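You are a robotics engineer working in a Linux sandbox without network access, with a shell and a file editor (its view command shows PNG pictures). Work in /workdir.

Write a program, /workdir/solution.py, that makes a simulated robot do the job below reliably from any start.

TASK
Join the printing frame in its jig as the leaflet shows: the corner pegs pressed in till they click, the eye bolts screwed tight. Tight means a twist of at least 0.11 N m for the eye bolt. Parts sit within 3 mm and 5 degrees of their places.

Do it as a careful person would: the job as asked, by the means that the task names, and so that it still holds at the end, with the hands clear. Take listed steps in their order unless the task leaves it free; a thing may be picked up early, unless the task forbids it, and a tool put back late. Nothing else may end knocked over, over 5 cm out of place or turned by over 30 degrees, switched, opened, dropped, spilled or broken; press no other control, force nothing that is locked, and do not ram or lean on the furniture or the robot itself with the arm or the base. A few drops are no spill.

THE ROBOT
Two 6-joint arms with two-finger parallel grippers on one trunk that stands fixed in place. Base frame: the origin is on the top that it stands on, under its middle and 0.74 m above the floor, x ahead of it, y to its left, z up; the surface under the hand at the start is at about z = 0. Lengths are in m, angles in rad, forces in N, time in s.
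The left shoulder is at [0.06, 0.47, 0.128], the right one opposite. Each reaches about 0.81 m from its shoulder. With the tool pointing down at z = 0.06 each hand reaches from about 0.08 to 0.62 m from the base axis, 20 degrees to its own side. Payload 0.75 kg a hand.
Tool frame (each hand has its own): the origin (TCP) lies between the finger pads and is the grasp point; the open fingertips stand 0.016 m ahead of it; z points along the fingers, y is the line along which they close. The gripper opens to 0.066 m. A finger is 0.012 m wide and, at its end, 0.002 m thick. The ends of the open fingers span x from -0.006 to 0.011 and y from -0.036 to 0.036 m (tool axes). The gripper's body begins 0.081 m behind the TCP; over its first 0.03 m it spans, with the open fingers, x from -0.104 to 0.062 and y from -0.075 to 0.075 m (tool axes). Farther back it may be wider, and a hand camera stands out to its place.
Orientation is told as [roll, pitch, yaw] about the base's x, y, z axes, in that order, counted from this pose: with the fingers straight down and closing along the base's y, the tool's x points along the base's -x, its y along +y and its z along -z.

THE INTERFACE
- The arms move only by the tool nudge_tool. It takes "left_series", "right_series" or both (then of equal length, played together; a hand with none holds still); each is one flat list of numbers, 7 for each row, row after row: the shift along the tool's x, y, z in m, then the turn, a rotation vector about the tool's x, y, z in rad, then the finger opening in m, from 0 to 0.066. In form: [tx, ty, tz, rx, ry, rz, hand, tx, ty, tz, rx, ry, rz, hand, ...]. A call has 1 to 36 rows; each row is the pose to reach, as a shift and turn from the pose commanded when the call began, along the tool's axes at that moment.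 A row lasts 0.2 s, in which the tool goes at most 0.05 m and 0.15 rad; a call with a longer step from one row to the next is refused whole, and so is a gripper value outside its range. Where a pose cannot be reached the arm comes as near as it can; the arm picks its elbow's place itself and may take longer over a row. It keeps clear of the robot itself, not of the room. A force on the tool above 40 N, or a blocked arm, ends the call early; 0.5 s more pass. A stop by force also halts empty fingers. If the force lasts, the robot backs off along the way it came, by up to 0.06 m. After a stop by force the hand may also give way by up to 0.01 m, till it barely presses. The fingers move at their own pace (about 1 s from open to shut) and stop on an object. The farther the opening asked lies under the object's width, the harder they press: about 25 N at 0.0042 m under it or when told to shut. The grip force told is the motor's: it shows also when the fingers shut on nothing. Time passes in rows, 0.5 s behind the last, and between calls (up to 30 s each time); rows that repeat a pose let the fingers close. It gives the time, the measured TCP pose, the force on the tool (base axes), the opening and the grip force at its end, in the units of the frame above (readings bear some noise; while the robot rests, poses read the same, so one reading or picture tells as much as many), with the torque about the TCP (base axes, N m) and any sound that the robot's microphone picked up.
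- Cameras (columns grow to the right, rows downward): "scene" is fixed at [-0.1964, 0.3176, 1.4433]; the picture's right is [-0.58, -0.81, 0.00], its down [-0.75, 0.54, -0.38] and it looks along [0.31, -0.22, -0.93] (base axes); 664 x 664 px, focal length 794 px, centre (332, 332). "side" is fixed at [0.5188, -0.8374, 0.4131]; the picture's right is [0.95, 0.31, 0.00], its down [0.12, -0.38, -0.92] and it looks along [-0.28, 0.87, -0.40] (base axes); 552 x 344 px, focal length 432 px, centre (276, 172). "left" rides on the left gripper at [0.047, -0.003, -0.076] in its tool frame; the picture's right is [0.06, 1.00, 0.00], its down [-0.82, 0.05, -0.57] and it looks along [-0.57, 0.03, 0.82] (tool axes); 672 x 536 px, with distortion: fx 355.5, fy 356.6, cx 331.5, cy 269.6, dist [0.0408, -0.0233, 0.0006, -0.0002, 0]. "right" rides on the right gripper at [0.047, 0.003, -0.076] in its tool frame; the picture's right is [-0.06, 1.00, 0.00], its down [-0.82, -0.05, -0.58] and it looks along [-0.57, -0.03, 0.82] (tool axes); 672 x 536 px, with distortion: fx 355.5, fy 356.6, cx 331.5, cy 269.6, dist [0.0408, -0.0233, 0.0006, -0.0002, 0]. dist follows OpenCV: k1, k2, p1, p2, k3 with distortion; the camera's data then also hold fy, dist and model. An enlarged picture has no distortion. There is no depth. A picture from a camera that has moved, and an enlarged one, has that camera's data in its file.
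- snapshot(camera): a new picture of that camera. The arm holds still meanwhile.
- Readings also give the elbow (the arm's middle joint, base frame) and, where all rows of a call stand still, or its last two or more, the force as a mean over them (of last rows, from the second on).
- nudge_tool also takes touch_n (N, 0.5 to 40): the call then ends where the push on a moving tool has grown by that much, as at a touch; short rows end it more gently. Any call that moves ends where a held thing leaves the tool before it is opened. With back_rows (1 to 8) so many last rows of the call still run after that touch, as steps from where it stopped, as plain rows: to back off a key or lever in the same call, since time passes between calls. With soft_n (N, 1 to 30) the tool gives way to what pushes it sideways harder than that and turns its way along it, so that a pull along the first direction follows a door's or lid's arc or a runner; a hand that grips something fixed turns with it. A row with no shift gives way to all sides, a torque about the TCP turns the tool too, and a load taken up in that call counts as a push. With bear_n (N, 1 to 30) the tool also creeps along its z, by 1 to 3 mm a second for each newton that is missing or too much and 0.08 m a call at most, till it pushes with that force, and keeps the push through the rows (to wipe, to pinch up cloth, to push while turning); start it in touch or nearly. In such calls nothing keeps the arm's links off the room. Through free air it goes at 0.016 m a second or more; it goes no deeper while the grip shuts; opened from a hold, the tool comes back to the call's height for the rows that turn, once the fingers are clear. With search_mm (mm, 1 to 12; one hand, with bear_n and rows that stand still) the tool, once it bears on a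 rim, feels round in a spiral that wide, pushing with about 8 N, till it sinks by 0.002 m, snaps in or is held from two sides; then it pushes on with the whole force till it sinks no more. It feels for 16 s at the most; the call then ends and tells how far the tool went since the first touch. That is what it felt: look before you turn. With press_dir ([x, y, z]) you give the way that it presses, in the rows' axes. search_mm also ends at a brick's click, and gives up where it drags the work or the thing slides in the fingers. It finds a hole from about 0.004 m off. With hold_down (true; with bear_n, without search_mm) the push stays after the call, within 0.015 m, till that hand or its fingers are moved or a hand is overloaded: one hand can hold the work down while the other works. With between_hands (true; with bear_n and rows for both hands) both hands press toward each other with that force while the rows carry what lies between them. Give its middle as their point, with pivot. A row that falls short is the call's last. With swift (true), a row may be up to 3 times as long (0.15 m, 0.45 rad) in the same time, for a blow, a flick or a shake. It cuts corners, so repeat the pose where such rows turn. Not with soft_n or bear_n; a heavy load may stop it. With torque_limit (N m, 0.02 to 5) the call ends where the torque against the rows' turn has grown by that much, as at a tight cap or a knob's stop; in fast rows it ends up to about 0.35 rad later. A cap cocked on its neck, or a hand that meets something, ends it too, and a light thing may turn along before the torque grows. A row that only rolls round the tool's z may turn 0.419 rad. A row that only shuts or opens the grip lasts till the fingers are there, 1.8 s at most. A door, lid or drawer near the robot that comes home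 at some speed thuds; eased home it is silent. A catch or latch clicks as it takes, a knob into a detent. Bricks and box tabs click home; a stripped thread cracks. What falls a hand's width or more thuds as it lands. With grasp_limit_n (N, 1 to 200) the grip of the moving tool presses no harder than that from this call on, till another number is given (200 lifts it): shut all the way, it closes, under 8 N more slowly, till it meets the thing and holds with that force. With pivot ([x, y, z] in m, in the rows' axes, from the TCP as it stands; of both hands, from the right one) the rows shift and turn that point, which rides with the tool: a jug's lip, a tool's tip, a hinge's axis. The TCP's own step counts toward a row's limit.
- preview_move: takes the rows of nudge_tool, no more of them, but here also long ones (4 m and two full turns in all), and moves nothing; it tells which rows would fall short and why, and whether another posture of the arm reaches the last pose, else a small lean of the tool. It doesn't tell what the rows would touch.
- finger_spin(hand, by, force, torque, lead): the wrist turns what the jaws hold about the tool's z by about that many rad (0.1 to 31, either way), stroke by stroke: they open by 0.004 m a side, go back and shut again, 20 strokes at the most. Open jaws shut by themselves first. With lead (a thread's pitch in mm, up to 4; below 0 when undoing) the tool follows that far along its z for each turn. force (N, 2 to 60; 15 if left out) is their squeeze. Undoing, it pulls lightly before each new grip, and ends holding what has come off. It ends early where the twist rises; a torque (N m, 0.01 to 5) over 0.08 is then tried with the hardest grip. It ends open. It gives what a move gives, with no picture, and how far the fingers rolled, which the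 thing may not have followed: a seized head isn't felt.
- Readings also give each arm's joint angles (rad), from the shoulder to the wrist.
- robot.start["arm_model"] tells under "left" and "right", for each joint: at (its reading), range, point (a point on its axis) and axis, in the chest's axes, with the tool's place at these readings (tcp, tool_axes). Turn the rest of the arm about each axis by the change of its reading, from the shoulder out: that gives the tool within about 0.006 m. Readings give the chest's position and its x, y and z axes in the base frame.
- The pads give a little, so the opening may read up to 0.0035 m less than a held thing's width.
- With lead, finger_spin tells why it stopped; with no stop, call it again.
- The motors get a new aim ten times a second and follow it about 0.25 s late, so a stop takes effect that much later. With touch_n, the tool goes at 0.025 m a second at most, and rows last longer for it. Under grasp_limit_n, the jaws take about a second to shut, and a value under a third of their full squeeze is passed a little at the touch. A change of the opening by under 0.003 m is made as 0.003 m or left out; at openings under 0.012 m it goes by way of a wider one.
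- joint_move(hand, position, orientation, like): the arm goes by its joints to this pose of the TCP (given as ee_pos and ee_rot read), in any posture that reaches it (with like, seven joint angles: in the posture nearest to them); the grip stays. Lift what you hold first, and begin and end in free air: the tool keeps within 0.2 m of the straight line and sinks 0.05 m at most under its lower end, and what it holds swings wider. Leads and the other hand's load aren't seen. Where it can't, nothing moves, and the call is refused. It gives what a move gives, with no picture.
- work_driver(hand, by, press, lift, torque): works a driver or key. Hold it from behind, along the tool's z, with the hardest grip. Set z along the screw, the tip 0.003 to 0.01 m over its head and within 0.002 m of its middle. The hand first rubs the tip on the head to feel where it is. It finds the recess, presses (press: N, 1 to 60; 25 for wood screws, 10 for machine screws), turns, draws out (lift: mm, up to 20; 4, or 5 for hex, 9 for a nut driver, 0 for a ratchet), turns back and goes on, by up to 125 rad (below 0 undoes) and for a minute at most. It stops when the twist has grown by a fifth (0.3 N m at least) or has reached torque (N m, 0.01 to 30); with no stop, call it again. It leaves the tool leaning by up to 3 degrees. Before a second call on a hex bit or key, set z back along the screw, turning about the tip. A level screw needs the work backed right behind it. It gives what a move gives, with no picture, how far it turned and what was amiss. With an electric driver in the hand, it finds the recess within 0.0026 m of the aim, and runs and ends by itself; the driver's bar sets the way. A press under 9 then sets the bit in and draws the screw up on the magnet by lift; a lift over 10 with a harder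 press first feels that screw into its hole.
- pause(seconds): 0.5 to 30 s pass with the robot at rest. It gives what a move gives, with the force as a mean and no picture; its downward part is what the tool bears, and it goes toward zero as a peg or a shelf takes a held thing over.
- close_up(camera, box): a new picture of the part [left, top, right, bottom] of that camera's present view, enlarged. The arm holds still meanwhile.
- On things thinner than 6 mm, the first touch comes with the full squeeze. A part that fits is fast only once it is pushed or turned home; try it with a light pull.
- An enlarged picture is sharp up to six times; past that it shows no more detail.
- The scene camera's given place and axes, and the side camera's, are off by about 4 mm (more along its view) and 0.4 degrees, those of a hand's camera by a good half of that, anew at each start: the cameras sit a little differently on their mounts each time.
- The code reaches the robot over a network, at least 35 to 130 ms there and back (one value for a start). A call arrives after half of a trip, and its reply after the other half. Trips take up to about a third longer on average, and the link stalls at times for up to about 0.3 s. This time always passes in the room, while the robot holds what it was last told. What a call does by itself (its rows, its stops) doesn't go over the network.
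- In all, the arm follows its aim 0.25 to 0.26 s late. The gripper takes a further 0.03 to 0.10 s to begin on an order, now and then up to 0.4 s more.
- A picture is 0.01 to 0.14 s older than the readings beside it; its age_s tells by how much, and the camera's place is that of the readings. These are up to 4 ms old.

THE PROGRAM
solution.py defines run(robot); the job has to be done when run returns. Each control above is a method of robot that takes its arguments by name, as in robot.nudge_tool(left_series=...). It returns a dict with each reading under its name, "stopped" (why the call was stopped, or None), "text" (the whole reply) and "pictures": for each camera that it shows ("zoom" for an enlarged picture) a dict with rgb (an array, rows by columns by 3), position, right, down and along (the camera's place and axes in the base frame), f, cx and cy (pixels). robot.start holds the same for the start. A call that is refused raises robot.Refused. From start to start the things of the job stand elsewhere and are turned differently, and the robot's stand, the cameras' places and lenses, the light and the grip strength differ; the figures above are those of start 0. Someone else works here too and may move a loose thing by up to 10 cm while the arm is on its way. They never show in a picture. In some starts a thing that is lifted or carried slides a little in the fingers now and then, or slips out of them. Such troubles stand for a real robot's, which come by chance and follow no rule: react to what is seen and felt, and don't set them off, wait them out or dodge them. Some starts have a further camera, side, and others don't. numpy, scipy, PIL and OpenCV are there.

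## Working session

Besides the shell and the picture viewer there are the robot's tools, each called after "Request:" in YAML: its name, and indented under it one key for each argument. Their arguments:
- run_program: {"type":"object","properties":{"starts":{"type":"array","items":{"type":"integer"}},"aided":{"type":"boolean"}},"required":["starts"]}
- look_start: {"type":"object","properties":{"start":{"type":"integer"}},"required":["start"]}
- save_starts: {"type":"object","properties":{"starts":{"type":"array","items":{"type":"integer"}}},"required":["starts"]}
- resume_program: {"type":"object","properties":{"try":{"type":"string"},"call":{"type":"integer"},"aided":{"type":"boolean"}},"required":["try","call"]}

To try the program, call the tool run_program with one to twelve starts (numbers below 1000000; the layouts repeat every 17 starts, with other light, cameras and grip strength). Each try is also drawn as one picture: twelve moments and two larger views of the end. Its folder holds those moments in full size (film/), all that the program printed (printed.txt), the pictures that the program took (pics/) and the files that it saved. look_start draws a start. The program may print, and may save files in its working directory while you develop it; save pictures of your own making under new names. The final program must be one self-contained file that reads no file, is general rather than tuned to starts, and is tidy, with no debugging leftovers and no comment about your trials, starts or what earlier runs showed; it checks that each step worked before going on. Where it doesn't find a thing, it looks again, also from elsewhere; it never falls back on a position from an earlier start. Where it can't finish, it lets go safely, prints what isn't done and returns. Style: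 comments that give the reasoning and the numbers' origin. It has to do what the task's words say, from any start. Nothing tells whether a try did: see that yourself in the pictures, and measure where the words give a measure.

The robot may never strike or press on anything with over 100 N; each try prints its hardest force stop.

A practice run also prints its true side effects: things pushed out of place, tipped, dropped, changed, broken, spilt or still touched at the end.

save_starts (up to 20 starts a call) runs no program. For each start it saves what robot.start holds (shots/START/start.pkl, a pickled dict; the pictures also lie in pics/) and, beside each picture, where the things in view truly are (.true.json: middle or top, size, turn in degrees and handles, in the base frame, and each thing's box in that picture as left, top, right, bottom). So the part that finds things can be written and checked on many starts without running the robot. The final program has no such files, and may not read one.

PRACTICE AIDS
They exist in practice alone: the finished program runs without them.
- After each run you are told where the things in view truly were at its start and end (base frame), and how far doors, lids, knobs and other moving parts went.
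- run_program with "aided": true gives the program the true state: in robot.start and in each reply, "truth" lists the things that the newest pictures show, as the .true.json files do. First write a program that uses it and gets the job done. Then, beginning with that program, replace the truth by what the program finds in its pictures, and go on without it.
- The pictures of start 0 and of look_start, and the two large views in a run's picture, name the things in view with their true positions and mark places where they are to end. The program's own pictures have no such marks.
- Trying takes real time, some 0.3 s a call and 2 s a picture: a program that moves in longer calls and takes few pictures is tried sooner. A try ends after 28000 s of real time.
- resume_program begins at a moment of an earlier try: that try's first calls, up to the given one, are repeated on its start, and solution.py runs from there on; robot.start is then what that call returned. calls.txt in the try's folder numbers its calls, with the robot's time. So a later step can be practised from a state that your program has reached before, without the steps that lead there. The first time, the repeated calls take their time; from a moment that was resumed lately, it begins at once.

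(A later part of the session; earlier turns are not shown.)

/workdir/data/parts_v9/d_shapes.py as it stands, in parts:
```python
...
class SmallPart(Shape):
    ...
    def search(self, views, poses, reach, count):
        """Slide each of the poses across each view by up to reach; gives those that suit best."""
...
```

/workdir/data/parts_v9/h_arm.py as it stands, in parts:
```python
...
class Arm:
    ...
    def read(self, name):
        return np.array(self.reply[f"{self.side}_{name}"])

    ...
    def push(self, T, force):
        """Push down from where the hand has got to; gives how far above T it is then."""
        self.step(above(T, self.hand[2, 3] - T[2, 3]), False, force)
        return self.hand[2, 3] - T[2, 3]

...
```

View /tmp/a.png

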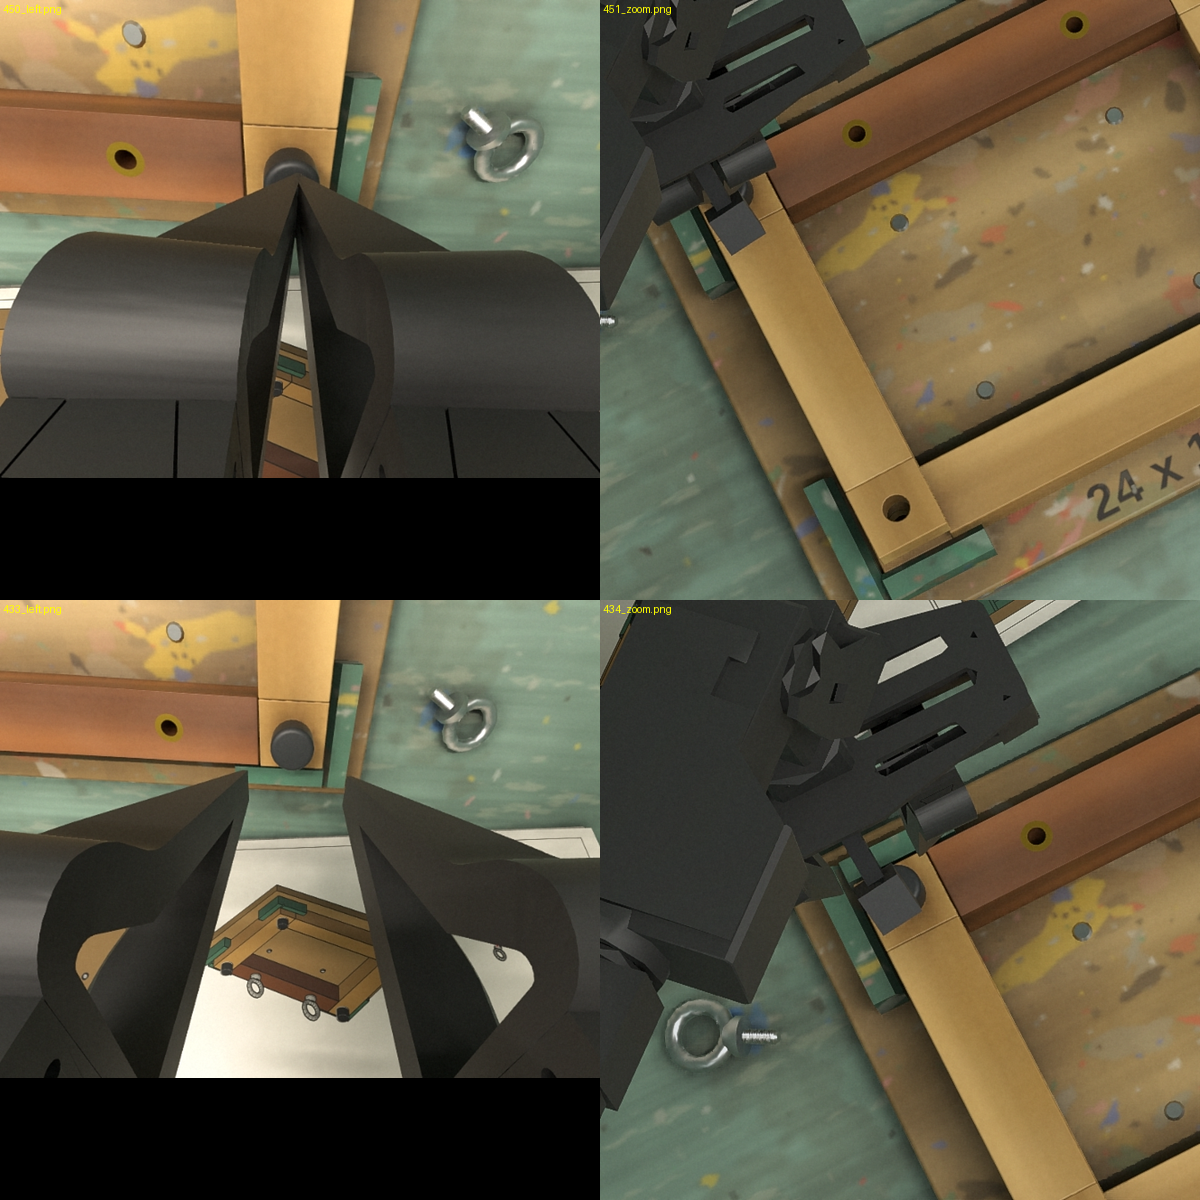

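```bash
cd /workdir/dev; R=../runs/042_start211/pics; ./py mont.py /tmp/a.png 3 500 $R/{474_right,475_zoom,488_right,489_zoom,493_right,494_zoom,498_right,499_zoom,617_zoom}.png; grep -h "snap st" ../runs/041_start121/log.txt | head -1; cat parts/k_handle.py
```

```text
    TEXT#609 heard: snap stops so far: 1


# ---------------------------------------------------------------- handling a thing

class Handler(Lookout):
    def dismiss(self, thing, why):
        """Give up a find; it will count for less if it is made again."""
        self.room.things.remove(thing)
        self.room.refuted.append(thing)
        raise Setback(f"a {thing.kind} {why}")

    def visit(self, thing, distance):
        arm = self.hover(thing.middle, distance) or self.dismiss(thing, "seems to be out of reach")
        self.examine(arm, thing)

    def examine(self, arm, thing):
        """Look at a thing that rests, and correct its pose. Earlier pictures of it count as well
        if they agree, on a pose in which it touches something."""
        shape, room = thing.shape, self.room

        def free(T):
            """The gap to what is nearest; a false fit often lies inside another thing."""
            return room.clearance(moved_balls(T, shape.balls), [thing, *room.fixed])

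        views = [view for view in self.views(arm, thing) if shape.in_sight(thing.T, view) > 0.2]
        T, merit, _ = shape.refit(thing.T, views) if views else (None, 0, 0)
        if merit < shape.LEAST or merit < shape.LEAST + 0.4 and free(T) < -0.006:
            self.dismiss(thing, "isn't where it was")
        if thing.views and norm(carry(T, shape.middle) - thing.middle) < 0.02:
            joint, worth, _ = shape.refit(T, views + thing.views)
            if worth > 0.8 * min(merit, thing.merit) and abs(free(joint)) < 0.0035:
                T, merit, views = joint, worth, views + thing.views
        thing.T, thing.merit, thing.views = T, merit, views[:2] + views[2:][-1:]
        if thing.kind in SMALL and not thing.askew:
            # Its distance from the camera is the least sure; on level ground that is known.
            head, under = carry(T, Z * shape.HEAD), room.relief(thing.points)
            lack, ray = under.max() + shape.HEAD_HEIGHT - head[2], views[0].eye - head
            if np.ptp(under) == 0 and abs(lack) < 0.005:
                thing.T = shift(ray * lack / ray[2]) @ T

    def drag(self, thing):
        """Draw a thing into the open under the shut fingers, pressing with a few newtons."""
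        choice = Planner(self.room, self.arms, thing).drag()
        if choice is None:
            raise Setback(f"there is no way to move a {thing.kind}")
        arm, H, way = choice
        self.room.tried.append(shift(way) @ H)
        self.use(arm)
        arm.opening = 0.0
        arm.travel(above(H))
        arm.look()
        arm.settle(above(H, 0.015), 0.001)
        H = above(H, -0.003)
        short = arm.lower(H, firm=7)
        self.room.things.remove(thing)
        for share in np.linspace(0.15, 1, 7):
            arm.step(shift(way * share) @ above(H, short), False, 4 * (short > 0.001))
            if norm(arm.read("force")) > 15:
                break
        raise Setback(f"a {thing.kind} had to be drawn into the open")

    def take(self, thing, plan):
        """Pick the thing up by the hold that plan() chooses, and lift it."""
        if thing.askew or thing.merit < 0.85:
            self.visit(thing, 0.07)
        for _ in range(4):
            hold, before = plan(), thing.T
            if hold is None:
                self.visit(thing, 0.06)
                hold, before = plan() or self.drag(thing), thing.T
            arm = hold.arm
            self.use(arm)
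            arm.opening = hold.opening
            arm.travel(above(thing.T @ hold.grasp))
            self.examine(arm, thing)
            if thing.kind == "peg":  # its roll means nothing, so the grasp keeps the old one
                thing.T = pose(swing(before[:3, 2], thing.T[:3, 2]) @ before[:3, :3],
                               thing.T[:3, 3])
            change = gap(before @ hold.grasp, thing.T @ hold.grasp)
            if (np.abs(change) < np.repeat([0.003, 0.15], 3)).all():
                break
        else:
            raise Setback(f"a {thing.kind} won't lie still")
        H = thing.T @ hold.grasp
        if thing.kind in SMALL:  # keep the planned tilt, which has room
            H[:3, :3] = turn(Z * gap(before, thing.T)[5]) @ (before @ hold.grasp)[:3, :3]
        self.room.tried.append(H)
        thing.views, way = [], way_out(H)
        arm.step(shift(way * 0.025) @ H)
        arm.settle(shift(way * 0.019) @ H, 0.001)
        if arm.lower(shift(way * 0.003) @ H, 0.006, way=way) > 0.004:
            raise Setback(f"something is in the way beside a {thing.kind}")
        arm.settle(H)
        if arm.borne:  # the fingertips stand on the ground: ease off, so that they can slide
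            arm.rise(0.0003)
        width = arm.grip(0)
        # Fingers aimed at a shank may meet the head or the collar instead, which does as well.
        if not hold.width - 0.0035 < width < max(hold.width + 0.0035, 0.018):
            arm.grip(hold.opening)
            raise Setback(f"the fingers missed a {thing.kind}")
        arm.hold(thing, inv(arm.hand) @ thing.T)
        arm.in_hand[1, 3] -= (arm.in_hand @ hold.grasp)[1, 3]  # the fingers centre it
        self.room.things.remove(thing)
        arm.rise(0.012)
        arm.step(above(H))
        return hold

    def check_hold(self, arm, *guesses):
        """See how the held thing sits now: it may have slid down or tipped between the fingers,
        or be at one of the guessed poses. Gives the views."""
        thing, shape = arm.held, arm.held.shape
        thing.T = arm.hand @ arm.in_hand
        views = self.views(arm, thing)
        H, fits = arm.hand, []
        axes, lever = H[:3, :3].T, thing.middle - H[:3, 3]
        basis = np.block([[axes, 0 * axes], [np.cross(axes, lever), axes]]).T * shape.GRIPPED
        tips = np.array([0, 0.07, -0.07, 0.15, -0.15, 0.25, -0.25]) * (1 + (thing.kind in SMALL))
        for tip, drop in itertools.product(tips, (0, 0.004, 0.008)):
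            start = above(H, -drop) @ pose(turn(Y * tip)) @ arm.in_hand
            fits.append(shape.fit_held(start, views, basis))
            if fits[0][1] > (0.95 if thing.kind == "peg" else 1.4):
                break
        fits += [shape.fit_held(T, views, basis) for T in guesses]
        for _ in range(2):
            fits = [shape.fit_held(T, views, basis) for T in shape.likenesses(best_of(fits)[0])]
        thing.T, thing.merit, _ = best_of(fits)
        arm.in_hand = inv(H) @ thing.T
        return views

    def bring(self, hold, goals):
        """Carry the held thing over its goal, the right way up even if it has tipped in the hand;
        another of the goals may then suit better. Gives the hold as it ends, and the views."""
        arm, planner = hold.arm, Planner(self.room, self.arms, hold.arm.held)
        for _ in range(3):
            if hold is None or tilt_of(hold.goal @ inv(arm.in_hand)) > STEEPEST + 0.08:
                break
            arm.travel(above(hold.goal @ inv(arm.in_hand)))
            views = self.check_hold(arm)
            hold = hold._replace(grasp=inv(arm.in_hand))
            true = between(arm.held.T[:3, 2], hold.goal[:3, 2]) < 0.08
            if true and arm.ease(hold.goal @ hold.grasp) > -0.05:
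                return hold, views
            hold = next(planner.leaves(goals, [hold]), None)
        raise Setback(f"a {arm.held.kind} has tipped in the fingers")

    def insert(self, arm, goal):
        """Lower a held peg or bolt into its hole; gives whether it went in far enough to stand.

        A peg that is caught on the rim feels round for the hole, and again for the lower bar's,
        which draws the two into line. A bolt would only tip in the fingers, so it is set lightly.
        A hand that sinks and yet strays by over 6 mm shows that the peg has tipped, too.
        """
        H, depth, peg = goal @ inv(arm.in_hand), arm.held.shape.ENTRY, arm.held.kind == "peg"
        arm.step(above(H, depth + 0.007))
        arm.settle(above(H, depth + 0.003), 0.0006)
        short, strayed = arm.lower(H, firm=12 if peg else 8), False
        for _ in range(4):
            if peg and short > 0.0015 and not strayed:
                arm.feel(6, 4)
                short, strayed = gap(H, arm.hand)[2], norm(gap(H, arm.hand)[:2]) > 0.0062
        if short < depth - 0.004 and not strayed:
            return True
        # It may have slid down in the fingers instead; a bolt that has bitten mustn't be pulled.
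        self.check_hold(arm, goal)
        miss = norm(gap(goal, arm.held.T)[:5] * (1, 1, 1, 0.03, 0.03))
        if arm.held.merit > 0.8 and miss < 0.0035:
            return True
        arm.rise(depth - short + 0.008)
        return False

    def seat_bar(self, arm, goal):
        """Lower a bar between the jig's stops, which leave it a millimetre all round.

        Where one end catches, the bar tips in the fingers; it is then eased toward its low end,
        which pushes a long bar there out to its stop, and the caught end is tried to either side.
        Pressed down, it comes level by itself. Now and then it is lifted and set 3.5 mm over, so
        that the other end goes in first: it may be that end's long bar that lies too far in.
        """
        R, place = (goal @ inv(arm.in_hand))[:3, :3], goal
        shifts = [(1.2, 0), (2, 0.8), (2, -0.8), (3.5, 0), (2, 0), (2.8, 1.6), (2, -1.6), (3.5, 0),
                  (2.5, 0), (2, 2.4), (2, -2.4), (0, 0)]  # mm along it and aside, after each try

        def hand_at(T):
            return pose(T[:3, :3] @ goal[:3, :3].T @ R, (T @ inv(arm.in_hand))[:3, 3])

        arm.step(above(hand_at(goal), STOP - BOARD + 0.008))
        arm.settle(above(hand_at(goal), STOP - BOARD + 0.003), 0.0006)
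        for along, aside in np.divide(shifts, 1000):
            left = arm.lower(above(hand_at(place), -0.001))
            self.check_hold(arm, goal)
            slope = arm.held.T[2, 0]
            if arm.held.T[2, 3] - goal[2, 3] < 0.003 and abs(slope) < 0.025:
                return
            high = np.sign(slope) * (abs(slope) > 0.025)  # which end is up
            if along > 0.003:
                high, left = high or 1, left + LAP
                arm.rise(LAP + 0.003)
            place = goal @ flat(-along * high, aside / (1 + abs(high)), 0, high * aside / 0.18)
            arm.step(above(hand_at(place), left + 0.003), free=False)
        raise Setback(f"a {arm.held.kind} won't go into the jig")

    def let_go(self, arm, opening):
        thing, arm.held = arm.held, None
        thing.T = arm.hand @ arm.in_hand
        self.room.things.append(thing)
        arm.grip(max(opening, arm.width + 0.006))
        H = arm.hand
        for height in (0.008, 0.02, HOVER):
            arm.step(shift(way_out(H) * height) @ H, free=False)

    def lay_down(self, hold, check=True):
        arm, thing = hold.arm, hold.arm.held
        H = hold.goal @ hold.grasp
        arm.travel(above(H))
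        arm.step(above(H, 0.02))
        arm.lower(H, 0.004, 10)
        self.let_go(arm, hold.release)
        thing.T = hold.goal
        if check:
            self.examine(arm, thing)

    def fetch(self, thing, goals):
        """Take the thing by a hold that serves at one of the goals, after stopovers if need be."""
        planner = Planner(self.room, self.arms, thing)
        for _ in range(4):
            hold = self.take(thing, lambda: planner.direct(goals) or planner.by_stopover(goals))
            if any(hold.goal is goal for goal in goals):
                return hold
            self.lay_down(hold)
        raise Setback(f"a {thing.kind} can't be brought to its place")

    def put_aside(self, arm):
        """Get the hand up and clear; what it still holds is laid down, as level as can be."""
        thing, arm.held = arm.held, None
        arm.rise(0)
        if thing and arm.grip(0) < 0.0015:
            thing = None
        if not thing and arm.width > arm.opening + 0.002:  # it has shut on something else
            arm.grip(arm.width + 0.008)
        for _ in range(6):
            if (arm.hand[2, 3] < 0.08 or arm.borne) and arm.ease(above(arm.hand, 0.015)) > -0.07:
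                arm.rise(0.015)
        if thing:
            arm.hold(thing, arm.in_hand)
            self.check_hold(arm)
            along = 2 if thing.kind in SMALL else 0
            hands = [upright((0, 0, 0), 0, tilt) for tilt in np.linspace(-0.6, 0.5, 23)]
            T = min((H @ arm.in_hand for H in hands), key=lambda T: abs(T[2, along]))
            T = thing.shape.grounded(turn(-Z * heading(T[:3, along])) @ T[:3, :3])
            lowest = min(0, (T @ inv(arm.in_hand))[2, 3] - 0.005)
            hold = Hold(0, arm, inv(arm.in_hand), arm.width + 0.002, 0, None, 0)
            hold = Planner(self.room, self.arms, thing).stopover([hold], above(T, -lowest))
            if hold is None:
                raise Setback(f"there is no room to lay a {thing.kind} down")
            self.lay_down(hold, check=False)

    def recover(self):
        lost = [arm.hand[:3, 3] for arm in self.arms if arm.held]
        for arm in sorted(self.arms, key=lambda arm: arm.hand[2, 3]):
            self.put_aside(arm)
        self.recount(lost)

    def retire(self):
        """End with the hands empty, open and clear of everything."""
        for arm in sorted(self.arms, key=lambda arm: arm.hand[2, 3]):
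            try:
                self.put_aside(arm)
                arm.fold()
            except Setback as setback:
                print(f"Setback: {setback}.")
```

View /tmp/a.png

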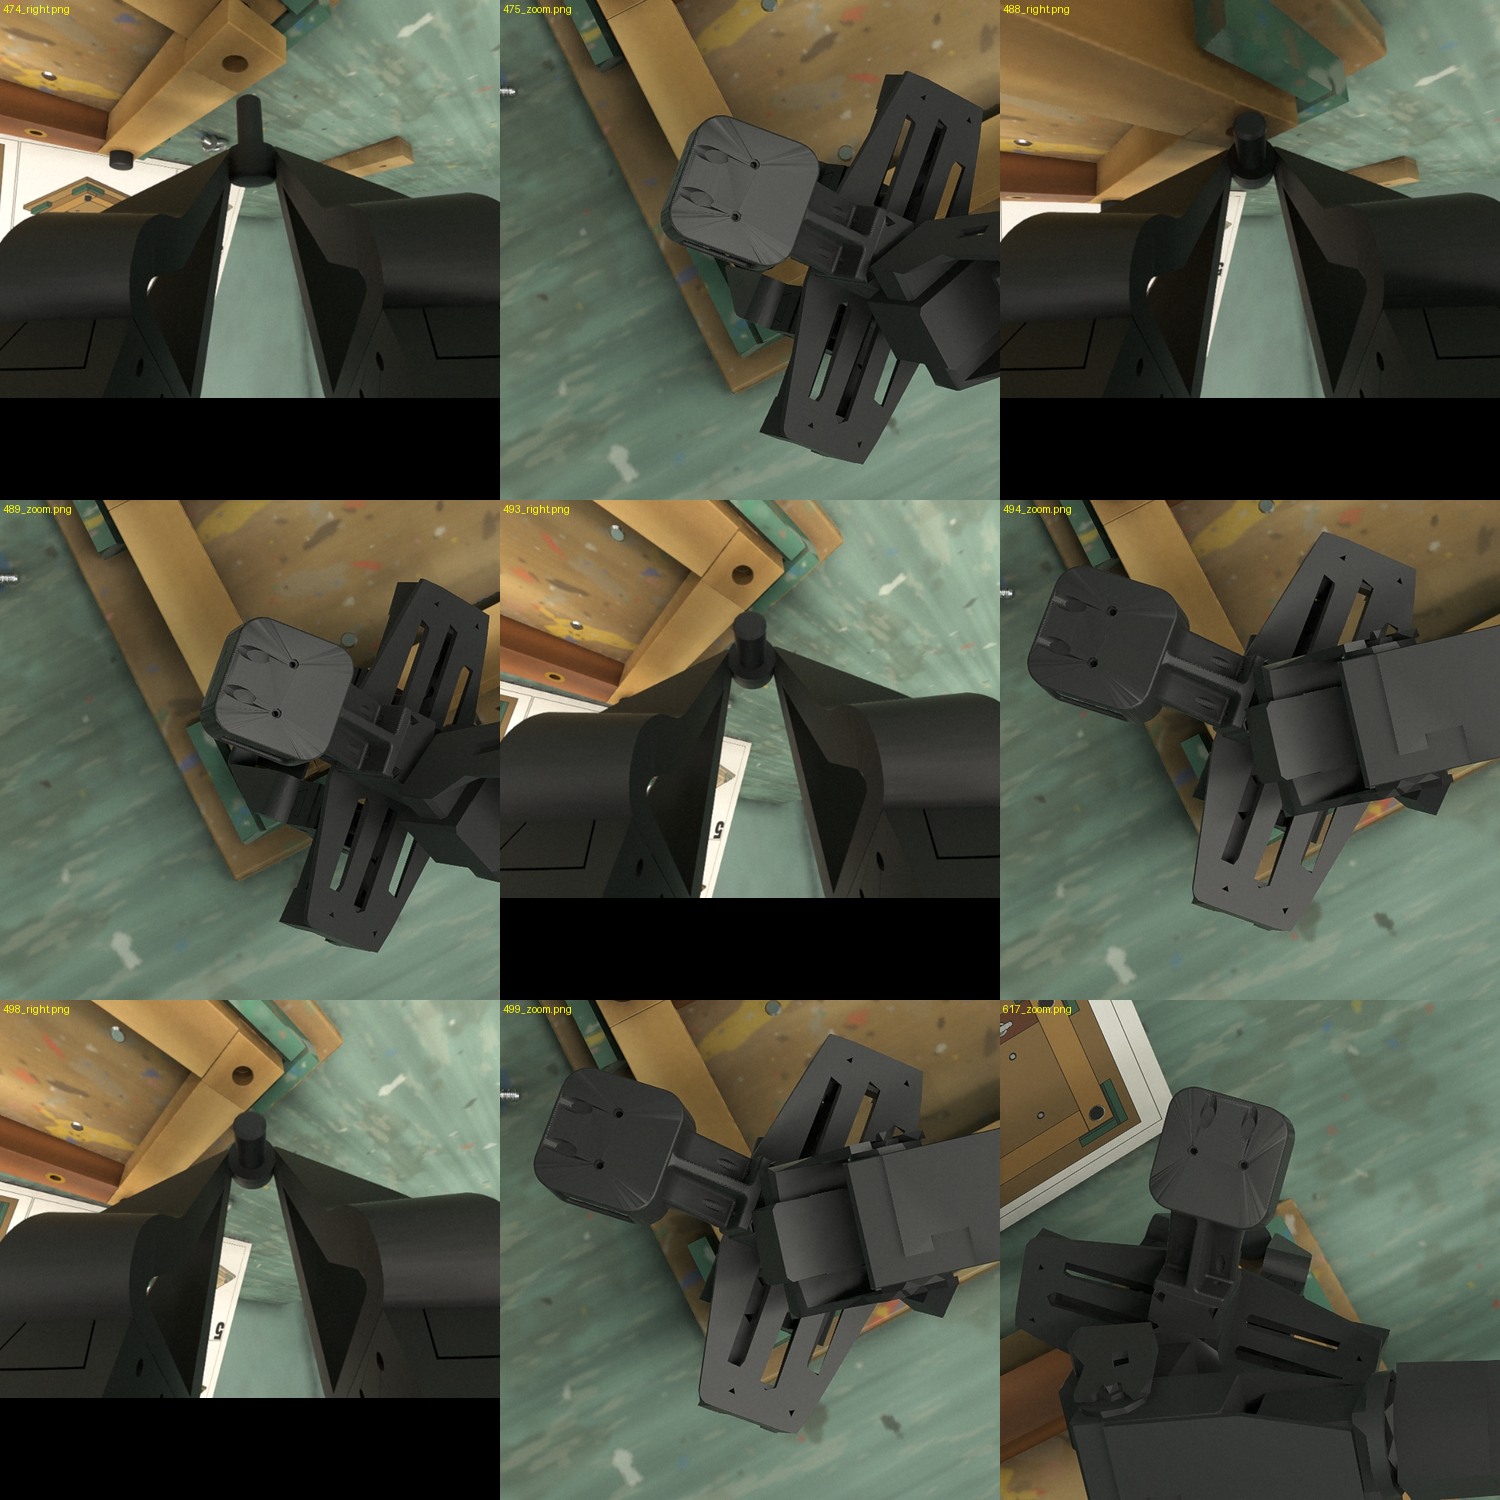

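```bash
cd /workdir/dev; cat > t_press2.py <<'E'
import glob,re,sys,numpy as np,collections
D=collections.defaultdict(list)
for run in sorted(glob.glob('/workdir/runs/'+sys.argv[1]+'*')):
    try: L=open(run+'/log.txt').read().split('\n')
    except: continue
    cur=None
    for l in L:
        if ' PRESS ' in l: cur=dict(z=[],snap=None,xy=[])
        elif cur is not None:
            m=re.search(r'push(\d+) (\w) z(\S+) \[([^\]]*)\] F \[([^\]]*)\]',l)
            t=re.search(r'travel.*tilt (\S+)',l)
            if t: cur['tilt']=float(t[1])
            if m: g=list(map(float,m[4].split()));cur['z'].append(float(m[3])+g[2]-46);cur['xy'].append(g[:2]+g[3:5])
            elif 'snap' in l: cur['snap']=len(cur['z'])
            elif 'SET_SMALL' in l or 'SETBACK' in l or 'CHECKPOINT' in l:
                if cur['snap'] is not None: s=cur['snap'];D[cur['tilt']].append((cur['z'][s-1] if s else 9,cur['z'][s],cur['z'][-1],*cur['xy'][s]))
                cur=None
np.set_printoptions(precision=1,suppress=True,linewidth=200)
for t,v in D.items():
    v=np.array(v);print(t,len(v));print(np.percentile(v,[0,10,50,90,100],axis=0).T)
E
./py t_press2.py '04[01]'; sed -n 95,330p parts/h_arm.py; grep -n "def upright" -A6 parts/*.py
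```

```text
0.0 84
[[  3.    4.5   6.6   8.3   9. ]
 [  1.1   2.    2.6   3.4   3.9]
 [  1.1   2.    2.5   2.9   3.1]
 [ -2.   -0.9   0.    0.8   1.6]
 [ -3.   -1.8   0.6   2.2   2.9]
 [-12.6  -6.6   2.8   8.2  12.4]
 [ -3.8  -0.5   2.7   6.8  10.6]]
0.15 8
[[ 4.7  5.   6.4  6.9  7.3]
 [ 2.9  3.2  3.6  3.8  3.9]
 [ 2.9  2.9  3.6  3.8  3.8]
 [-1.7 -1.4 -0.6 -0.1 -0.1]
 [-1.5 -1.4  0.2  1.4  2.3]
 [-7.8 -5.3  0.2  5.5  8.8]
 [-1.1  0.9  2.2  3.6  4.7]]
    def width(self):
        return max(0.0, float(self.read("width") - self.width_bias))

    @property
    def borne(self):
        """Whether something bears the hand; in free air the force reads up to 4 N."""
        return self.read("force")[2] > 7

    def balls(self, q, opening=None):
        """Balls that cover the hand and the arm."""
        _, joints, _ = self.chain.frames(q)
        opening = max(self.opening, self.width) if opening is None else opening
        links = np.vstack([np.linspace(*joints[1:3], 5)[3:], np.linspace(*joints[2:4], 6)])
        return np.vstack([moved_balls(self.true.hand(q), hand_balls(round(opening, 3))),
                          np.c_[carry(self.true.base, links), np.full(len(links), 0.045)]])

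    # ---- looking

    def find_mount(self, view):
        """The camera sits some millimetres off its told place; the open fingers show where.
        Whatever is dark behind them may pose as their outline, so each pixel is taken from the
        lighter of two pictures: this one and the first."""
        view = copy.copy(view)
        view.rgb, view.T = np.maximum(view.rgb, self.first_view.rgb), self.told_mount
        slack, reaches = [0.004] * 6, (0.003, 0.003, 0.0015, 0.001, 0.0006)
        fingers = best_of(fit_edges(Fingers(OPEN), TIP, [view], slack, reaches, step)
                          for step in itertools.product((-0.006, -0.002, 0.002, 0.006), repeat=3))
        return inv(fingers[0]) @ self.told_mount

    def look(self):
        """A picture from this hand. The ground in it shows where the hand truly is."""
        view = View.of(self.robot.snapshot(camera=self.side)["pictures"][self.side])
        if self.mount is None:
            self.mount = self.find_mount(view)
        q = self.chain.solve(view.T @ inv(self.told_mount), self.q)
        self.q = self.q if q is None else q
        view.T = self.hand @ self.mount
        view.hide([carry(self.hand, b) for b in Fingers(self.width).bodies()], 2)
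        held = [carry(self.hand @ self.in_hand, self.held.shape.corners)] if self.held else []
        # The errors drift a little with posture and load.
        self.doubt += np.diag(np.minimum(TrueChain.SPREAD / 50, 0.0004) ** 2)
        J = self.sensitivity()
        slack = 3 * np.sqrt(np.diag(J @ self.doubt @ J.T) @ (1, 1, 1, 0.02, 0.02, 0.02))
        for reach in (np.clip(slack, 0.005, 0.04), 0.02):
            bare = view.without(self.room.bodies() + held, 5)
            information = self.room.ground.locate(bare, reach)
            if information is not None:
                self.learn(bare.T, inv(information) + np.diag(np.repeat([0.0001, 0.0007], 3) ** 2))
                break
        view.T = self.hand @ self.mount
        return view

    def sensitivity(self):
        """How the camera's pose changes with each of the arm's errors."""
        camera, steps = self.hand @ self.mount, np.eye(len(self.doubt)) * 1e-5
        chains = [TrueChain(self.chain, self.true.errors + step) for step in steps]
        return np.array([gap(camera, c.hand(self.q) @ self.mount) for c in chains]).T / 1e-5

    def learn(self, camera, noise):
        """Correct the arm's errors by one sighting of its camera (an iterated Kalman step)."""
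        before = self.true.errors
        for _ in range(3):
            J = self.sensitivity()
            gain = self.doubt @ J.T @ inv(J @ self.doubt @ J.T + noise)
            miss = gap(self.hand @ self.mount, camera) + J @ (self.true.errors - before)
            self.true = TrueChain(self.chain, before + gain @ miss)
        self.doubt -= gain @ J @ self.doubt

    # ---- moving

    def lead(self, q, way):
        """How far the aims must lie beyond q: by the sag under gravity and, for a joint that is to
        move (way 1 or -1), by its friction's dead band. Both were read off slow moves to and fro;
        the trim learns what differs on the day."""
        _, joints, _ = self.chain.frames(q)
        out, fore = norm((joints[3] - joints[1])[:2]), norm((joints[3] - joints[2])[:2])
        sag = np.array([0, -0.037 * out, -0.035 * fore, 0, 0, 0])
        band = np.array([0.0022, 0.005 + 0.017 * out, 0.0065, 0.0025, 0.0025, 0.002])
        return sag + self.trim[0] + way * (band + self.trim[1])

    def call(self, control, aim, options):
        try:
            self.note(control(**options))
        except self.robot.Refused as refusal:
            raise Refusal(f"the {self.side} arm refuses a move: {refusal}") from None
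        self.aim = aim
        if self.reply["stopped"] or "bear_n" in options:  # then the robot has moved its own aim
            self.aim = self.q + self.lead(self.q, 0)
        if self.held and self.width < max(0.0012, self.held_width - 0.005):
            raise Setback(f"a {self.held.kind} has slipped from the fingers")
        return self.reply

    def rows(self, aims):
        """Rows count from the pose last commanded, which is self.aim's."""
        steps = [inv(self.chain.tool(self.aim)) @ self.chain.tool(aim) for aim in aims]
        rows = [(*T[:3, 3], *rotvec(T), self.opening) for T in steps]
        return {f"{self.side}_series": np.ravel(rows).tolist()}

    def send(self, aims, **options):
        return self.call(self.robot.nudge_tool, aims[-1], self.rows(aims) | options)

    def reach(self, T):
        q = self.true.solve(T)
        if q is None or self.chain.margin(q) < 0.02 or np.abs(q - self.q).max() > 4.5:
            raise Setback(f"the {self.side} arm can't reach there")
        return q

    def follow(self, path):
        """Go through joint angles in free air. Rows end a millimetre or two off their aim."""
        if np.abs(self.aim - self.q - self.lead(self.q, 0)).max() > 0.04:
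            self.rise(0)  # something has held the arm back from its last aim
        aims = [q + self.lead(q, 0) for q in path]
        for k in range(0, len(aims), 36):
            self.send(aims[k:k + 36])
            self.unhindered()

    def unhindered(self):
        if self.reply["stopped"]:
            raise Setback(f"the {self.side} arm was stopped: {self.reply['stopped']}")

    def step(self, T, free=True, push=0.0):
        """A short move by the joints, which repeats to 0.5 mm. A joint that is nearly right is
        aimed at the middle of its dead band, where it rests. Misses in free air teach the trim.

        To push down at T (N), each joint is aimed on by as much as it will give under that load.
        """
        goal = self.reach(T)
        tool, joints, axes = self.chain.frames(goal)
        goal -= push * np.cross(axes, tool[:3, 3] - joints)[:, 2] / STIFFNESS
        nearly = np.abs(goal - self.q) <= (0.0008, 0.0012, 0.0015, 0.002, 0.002, 0.002)
        way = np.sign(goal - self.q) * ~nearly
        aim = goal + self.lead(goal, way)
        tool = self.chain.tool(aim)
        self.call(self.robot.joint_move, aim, dict(
            hand=self.side, position=tool[:3, 3].tolist(),
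            like=np.insert(aim * self.chain.sign, 2, 0).tolist(),
            orientation=Rotation.from_matrix(tool[:3, :3] @ DOWN).as_euler("xyz").tolist()))
        if free:
            self.unhindered()
            way *= not self.borne
            miss = np.clip(goal - self.q, -0.008, 0.008)
            self.trim += miss * np.array([0.3 * way ** 2, 0.07 * way])

    def settle(self, T, within=0.0004):
        """Step to T until the readings agree. Sideways errors count most."""
        for _ in range(7):
            self.step(T)
            if self.borne or norm(gap(self.hand, T) * (1, 1, 0.4, 0.02, 0.02, 0.08)) < within:
                break

    def grip(self, opening, **options):
        self.opening = float(np.clip(opening, 0, OPEN))
        self.send([self.aim] * 2, **options)
        return self.width

    def hold(self, thing, in_hand):
        self.held, self.in_hand, self.held_width = thing, in_hand, self.width

    def sweep(self, goal, lift=0.0, pull=0.0):
        """Joint angles on the way to goal, eased, and raised and drawn in along the middle."""
        t = np.linspace(0, 1, 41)[:, None]
        bulge = lift * np.array([0, -1, 0, 0, 1, 0]) + pull * np.array([0, -1, 1.1, 0, -0.1, 0])
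        path = self.q + (goal - self.q) * t * t * (3 - 2 * t) + bulge * (1 - (2 * t - 1) ** 4)
        tools = [self.chain.tool(q) for q in path]
        steps = np.array([gap(a, b) for a, b in zip(tools, tools[1:])])
        # At the fastest, a row goes 0.036 m or 0.11 rad, well within the limits.
        shares = [norm(steps[:, :3], axis=1) / 0.036, norm(steps[:, 3:], axis=1) / 0.11,
                  np.abs(np.diff(path, axis=0)).max(1) / 0.15]
        rows = np.r_[0, np.cumsum(np.max(shares, 0))]
        pace = np.convolve(np.ones(int(rows[-1]) + 1), np.ones(4))
        at = np.cumsum(pace) / pace.sum() * rows[-1]
        return np.array([np.interp(at, rows, column) for column in path.T]).T

    def sweep_balls(self, path):
        """For each point of the path, the balls of the arm and of what it holds."""
        load = self.held.shape.balls if self.held else np.zeros((0, 4))
        loads = [moved_balls(self.true.hand(q) @ self.in_hand, load) for q in path]
        return np.concatenate([[self.balls(q) for q in path], loads], 1)

    def route(self, goal):
        """The lowest path to those joint angles that keeps 15 mm from everything, less near its
        ends; failing that, one that keeps 5 mm."""
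        lifts, pulls = (0.02, 0.06, 0.12, 0.2, 0.35), (0, 0.15, -0.15, 0.35, -0.35, 0.6)
        ways = sorted(itertools.product(lifts, pulls), key=lambda way: 4 * way[0] + abs(way[1]))
        tight = min(0, self.room.clearance(self.sweep_balls([self.q])[0]) - 0.001)
        for margin, (lift, pull) in itertools.product((0.015, 0.005), ways):
            path = np.vstack([self.q, self.sweep(goal, lift, pull)])
            balls = self.sweep_balls([path[-1], *path, *(path[1:] + path[:-1]) / 2])
            ahead, behind = (norm(balls[..., :3] - end[:, :3], axis=-1) for end in balls[:2])
            balls[..., 3] += np.minimum(margin, np.minimum(ahead / 8, tight + behind / 8))
            if self.chain.margin(path) > 0.02 and self.room.clearance(balls.reshape(-1, 4)) > 0:
                return path[1:]
        raise Setback(f"the {self.side} arm finds no clear way")

    def travel(self, T):
        goal = self.true.solve(T)
        if goal is None:
            raise Setback(f"the {self.side} arm can't reach there")
        self.follow(self.route(goal))
        self.step(T)

    def ease(self, T):
        """How much leeway the joints have at the pose T; below 0 it can't be used.

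        A straight elbow (0.2 rad) and a straight wrist can't be steered finely.
        """
        q = self.true.solve(T)
        return -1.0 if q is None else min(self.chain.margin(q) - 0.08, q[2] - 0.45, q[4] - 0.3)

    def permits(self, T):
        """The robot keeps a hand up to 4 cm off its own stand, so near there it is asked."""
        q = self.true.solve(T)
        balls = self.balls(q)
        if all((t.distance(balls[:, :3]) - balls[:, 3]).min() > 0.04 for t in self.room.stands):
            return True
        return "no clear posture" not in self.robot.preview_move(**self.rows([q]))["text"]

    def fold(self, waist=0.0):
        """Draw the hand up and in, then swing it; at 0 it is out of the other arm's reach."""
        for angle in (self.q[0], waist):
            if np.abs(self.q - np.r_[angle, FOLDED[1:]]).max() > 0.1:
                self.follow(self.sweep(np.r_[angle, FOLDED[1:]], 0.05 * (angle != waist)))

    def lower(self, T, pace=0.003, firm=12, way=Z):
        """Go straight down to T in steps, or until something holds the hand up: the more it lags,
        the less than firm (N) it takes to tell that. Gives how far short it has stayed."""
        short = way @ (self.hand - T)[:3, 3]
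        for aimed in np.linspace(short, 0, 2 + int(max(short, 0) / pace))[1:]:
            self.step(shift(way * aimed) @ T, free=False)
            short = way @ (self.hand - T)[:3, 3]
            if self.read("force")[2] > max(2.5, firm - 3000 * (short - aimed)):
                break
        return short

    def push(self, T, force):
        """Push down from where the hand has got to; gives how far above T it is then."""
parts/i_look.py:5:def upright(spot, yaw, tilt=0.0, lean=0.0):
parts/i_look.py-6-    """A hand's pose. At yaw 0 its camera is toward the robot; tilt lowers the camera's side."""
parts/i_look.py-7-    return pose(turn(Z * yaw) @ DOWN @ turn(-Y * tilt) @ turn(X * lean), spot)
parts/i_look.py-8-
parts/i_look.py-9-
parts/i_look.py-10-class Lookout:
parts/i_look.py-11-    """Keeps track of the things, with the scene camera and both hands."""
```

```bash
cd /workdir/dev; sed -n 55,94p parts/h_arm.py; grep -n "def strain" -A16 parts/j_plan.py; grep -n "def tries" -A8 parts/g_room.py; grep -rh "heard" ../runs/0[34]*/log.txt | sed 's/.*heard/heard/' | cut -c1-60 | sort | uniq -c; cat parts/a_head.py
```

```text
def moved_balls(T, balls):
    return np.c_[carry(T, balls[:, :3]), balls[:, 3]]


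class Arm:
    """Joint angles q are as read; poses are the fingertips' true ones in the room."""

    def __init__(self, robot, side):
        start = robot.start
        self.robot, self.side, self.room = robot, side, None
        self.chain = Chain(start["arm_model"][side], np.array(start["chest position"]))
        self.true = TrueChain(self.chain, 0 * TrueChain.SPREAD)
        self.doubt = np.diag(TrueChain.SPREAD ** 2)
        self.inward = -np.sign(self.chain.shoulder[1])
        self.held, self.in_hand, self.held_width = None, np.eye(4), 0.0
        self.note(start)
        self.aim, self.trim, self.opening = self.q, np.zeros((2, 6)), OPEN
        self.width_bias = self.read("width") - OPEN
        self.first_view = View.of(start["pictures"][side])
        self.mount, self.told_mount = None, inv(self.chain.tool(self.q)) @ self.first_view.T

    # ---- readings

    def note(self, reply):
        self.reply = reply
        R = Rotation.from_euler("xyz", self.read("ee_rot")).as_matrix()
        T = pose(R @ DOWN, self.read("ee_pos"))
        coarse = self.chain.joints(self.read("joint angles"))
        fine = self.chain.solve(T, coarse)  # the pose is read more finely than the angles
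        self.q = coarse if fine is None or np.abs(fine - coarse).max() > 0.2 else fine
        return reply

    def read(self, name):
        return np.array(self.reply[f"{self.side}_{name}"])

    @property
    def hand(self):
        return self.true.hand(self.q)

    @property
72:    def strain(self, arm, H):
73-        """How awkward a pose of the hand is; infinite where it can't be had."""
74-        ease = min(arm.ease(H), arm.ease(above(H))) if tilt_of(H) < STEEPEST else -1
75-        return np.inf if ease < 0 else tilt_of(H) ** 2 + 1.5 * max(0, 0.3 - ease)
76-
77-    def opening(self, hold, T, gaps):
78-        """The widest opening that has room at T, of those that leave these gaps a side; or None.
79-        The room is shared out between the fingers' inner and outer sides."""
80-        low, high = (hold.arm.true.solve(at @ hold.grasp) for at in (T, above(T)))
81-        for spare in gaps:
82-            opening = hold.width + 2 * spare
83-            balls = np.vstack([hold.arm.balls(low, opening),
84-                               hold.arm.balls(low, opening + spare - 0.002),
85-                               hold.arm.balls(high, opening) + (0, 0, 0, 0.004)])
86-            if self.room.clearance(balls, [self.thing]) > 0.001:
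87-                return opening if hold.arm.permits(T @ hold.grasp) else None
88-
33:    def tries(self, H):
34-        """How often a hand has been at that pose before."""
35-        return sum(norm(gap(H, T) / np.repeat([0.008, 0.25], 3)) < 1 for T in self.tried
36-                   if abs(H[0, 3] - T[0, 3]) < 0.008)
37-
38-    def bodies(self, above=0.0, things=None):
39-        """Convex parts of everything, or of these things, as far as they rise above that height.
40-        The jig's board counts as ground."""
41-        things = [self.jig] + self.fixed + self.things if things is None else things
    180 heard: snap
      4 heard: snap stops so far: 1
      1 heard: snap stops so far: 15, the hardest at 62 N stopped (l
      1 heard: snap stops so far: 16, the hardest at 62 N
      3 heard: snap stops so far: 3, the hardest at 53 N
      4 heard: snap stops so far: 32, the hardest at 55 N
      4 heard: snap stops so far: 7, the hardest at 44 N
"""Join the printing frame in its jig, in the leaflet's order: the two long bars, the two short
ones on top, four pegs pressed in till they snap, two eye bolts screwed tight.

The scene camera gives a plan of the bench, in which the parts are found by their shapes. The
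arms' readings are some millimetres and degrees off, so each picture from a hand is matched to
that plan and corrects a model of its arm. Every part is looked at before it is taken, in the
fingers, and in its place. After any setback the hands are emptied, the things are found anew
and the work goes on from where it stands.

The file runs from the bottom up: poses, pictures, shapes, finding, moving, planning, the job.
"""
import collections
import contextlib
import copy
import functools
import itertools

import cv2
import numpy as np
from scipy import ndimage
from scipy.optimize import linprog
from scipy.spatial.transform import Rotation
```

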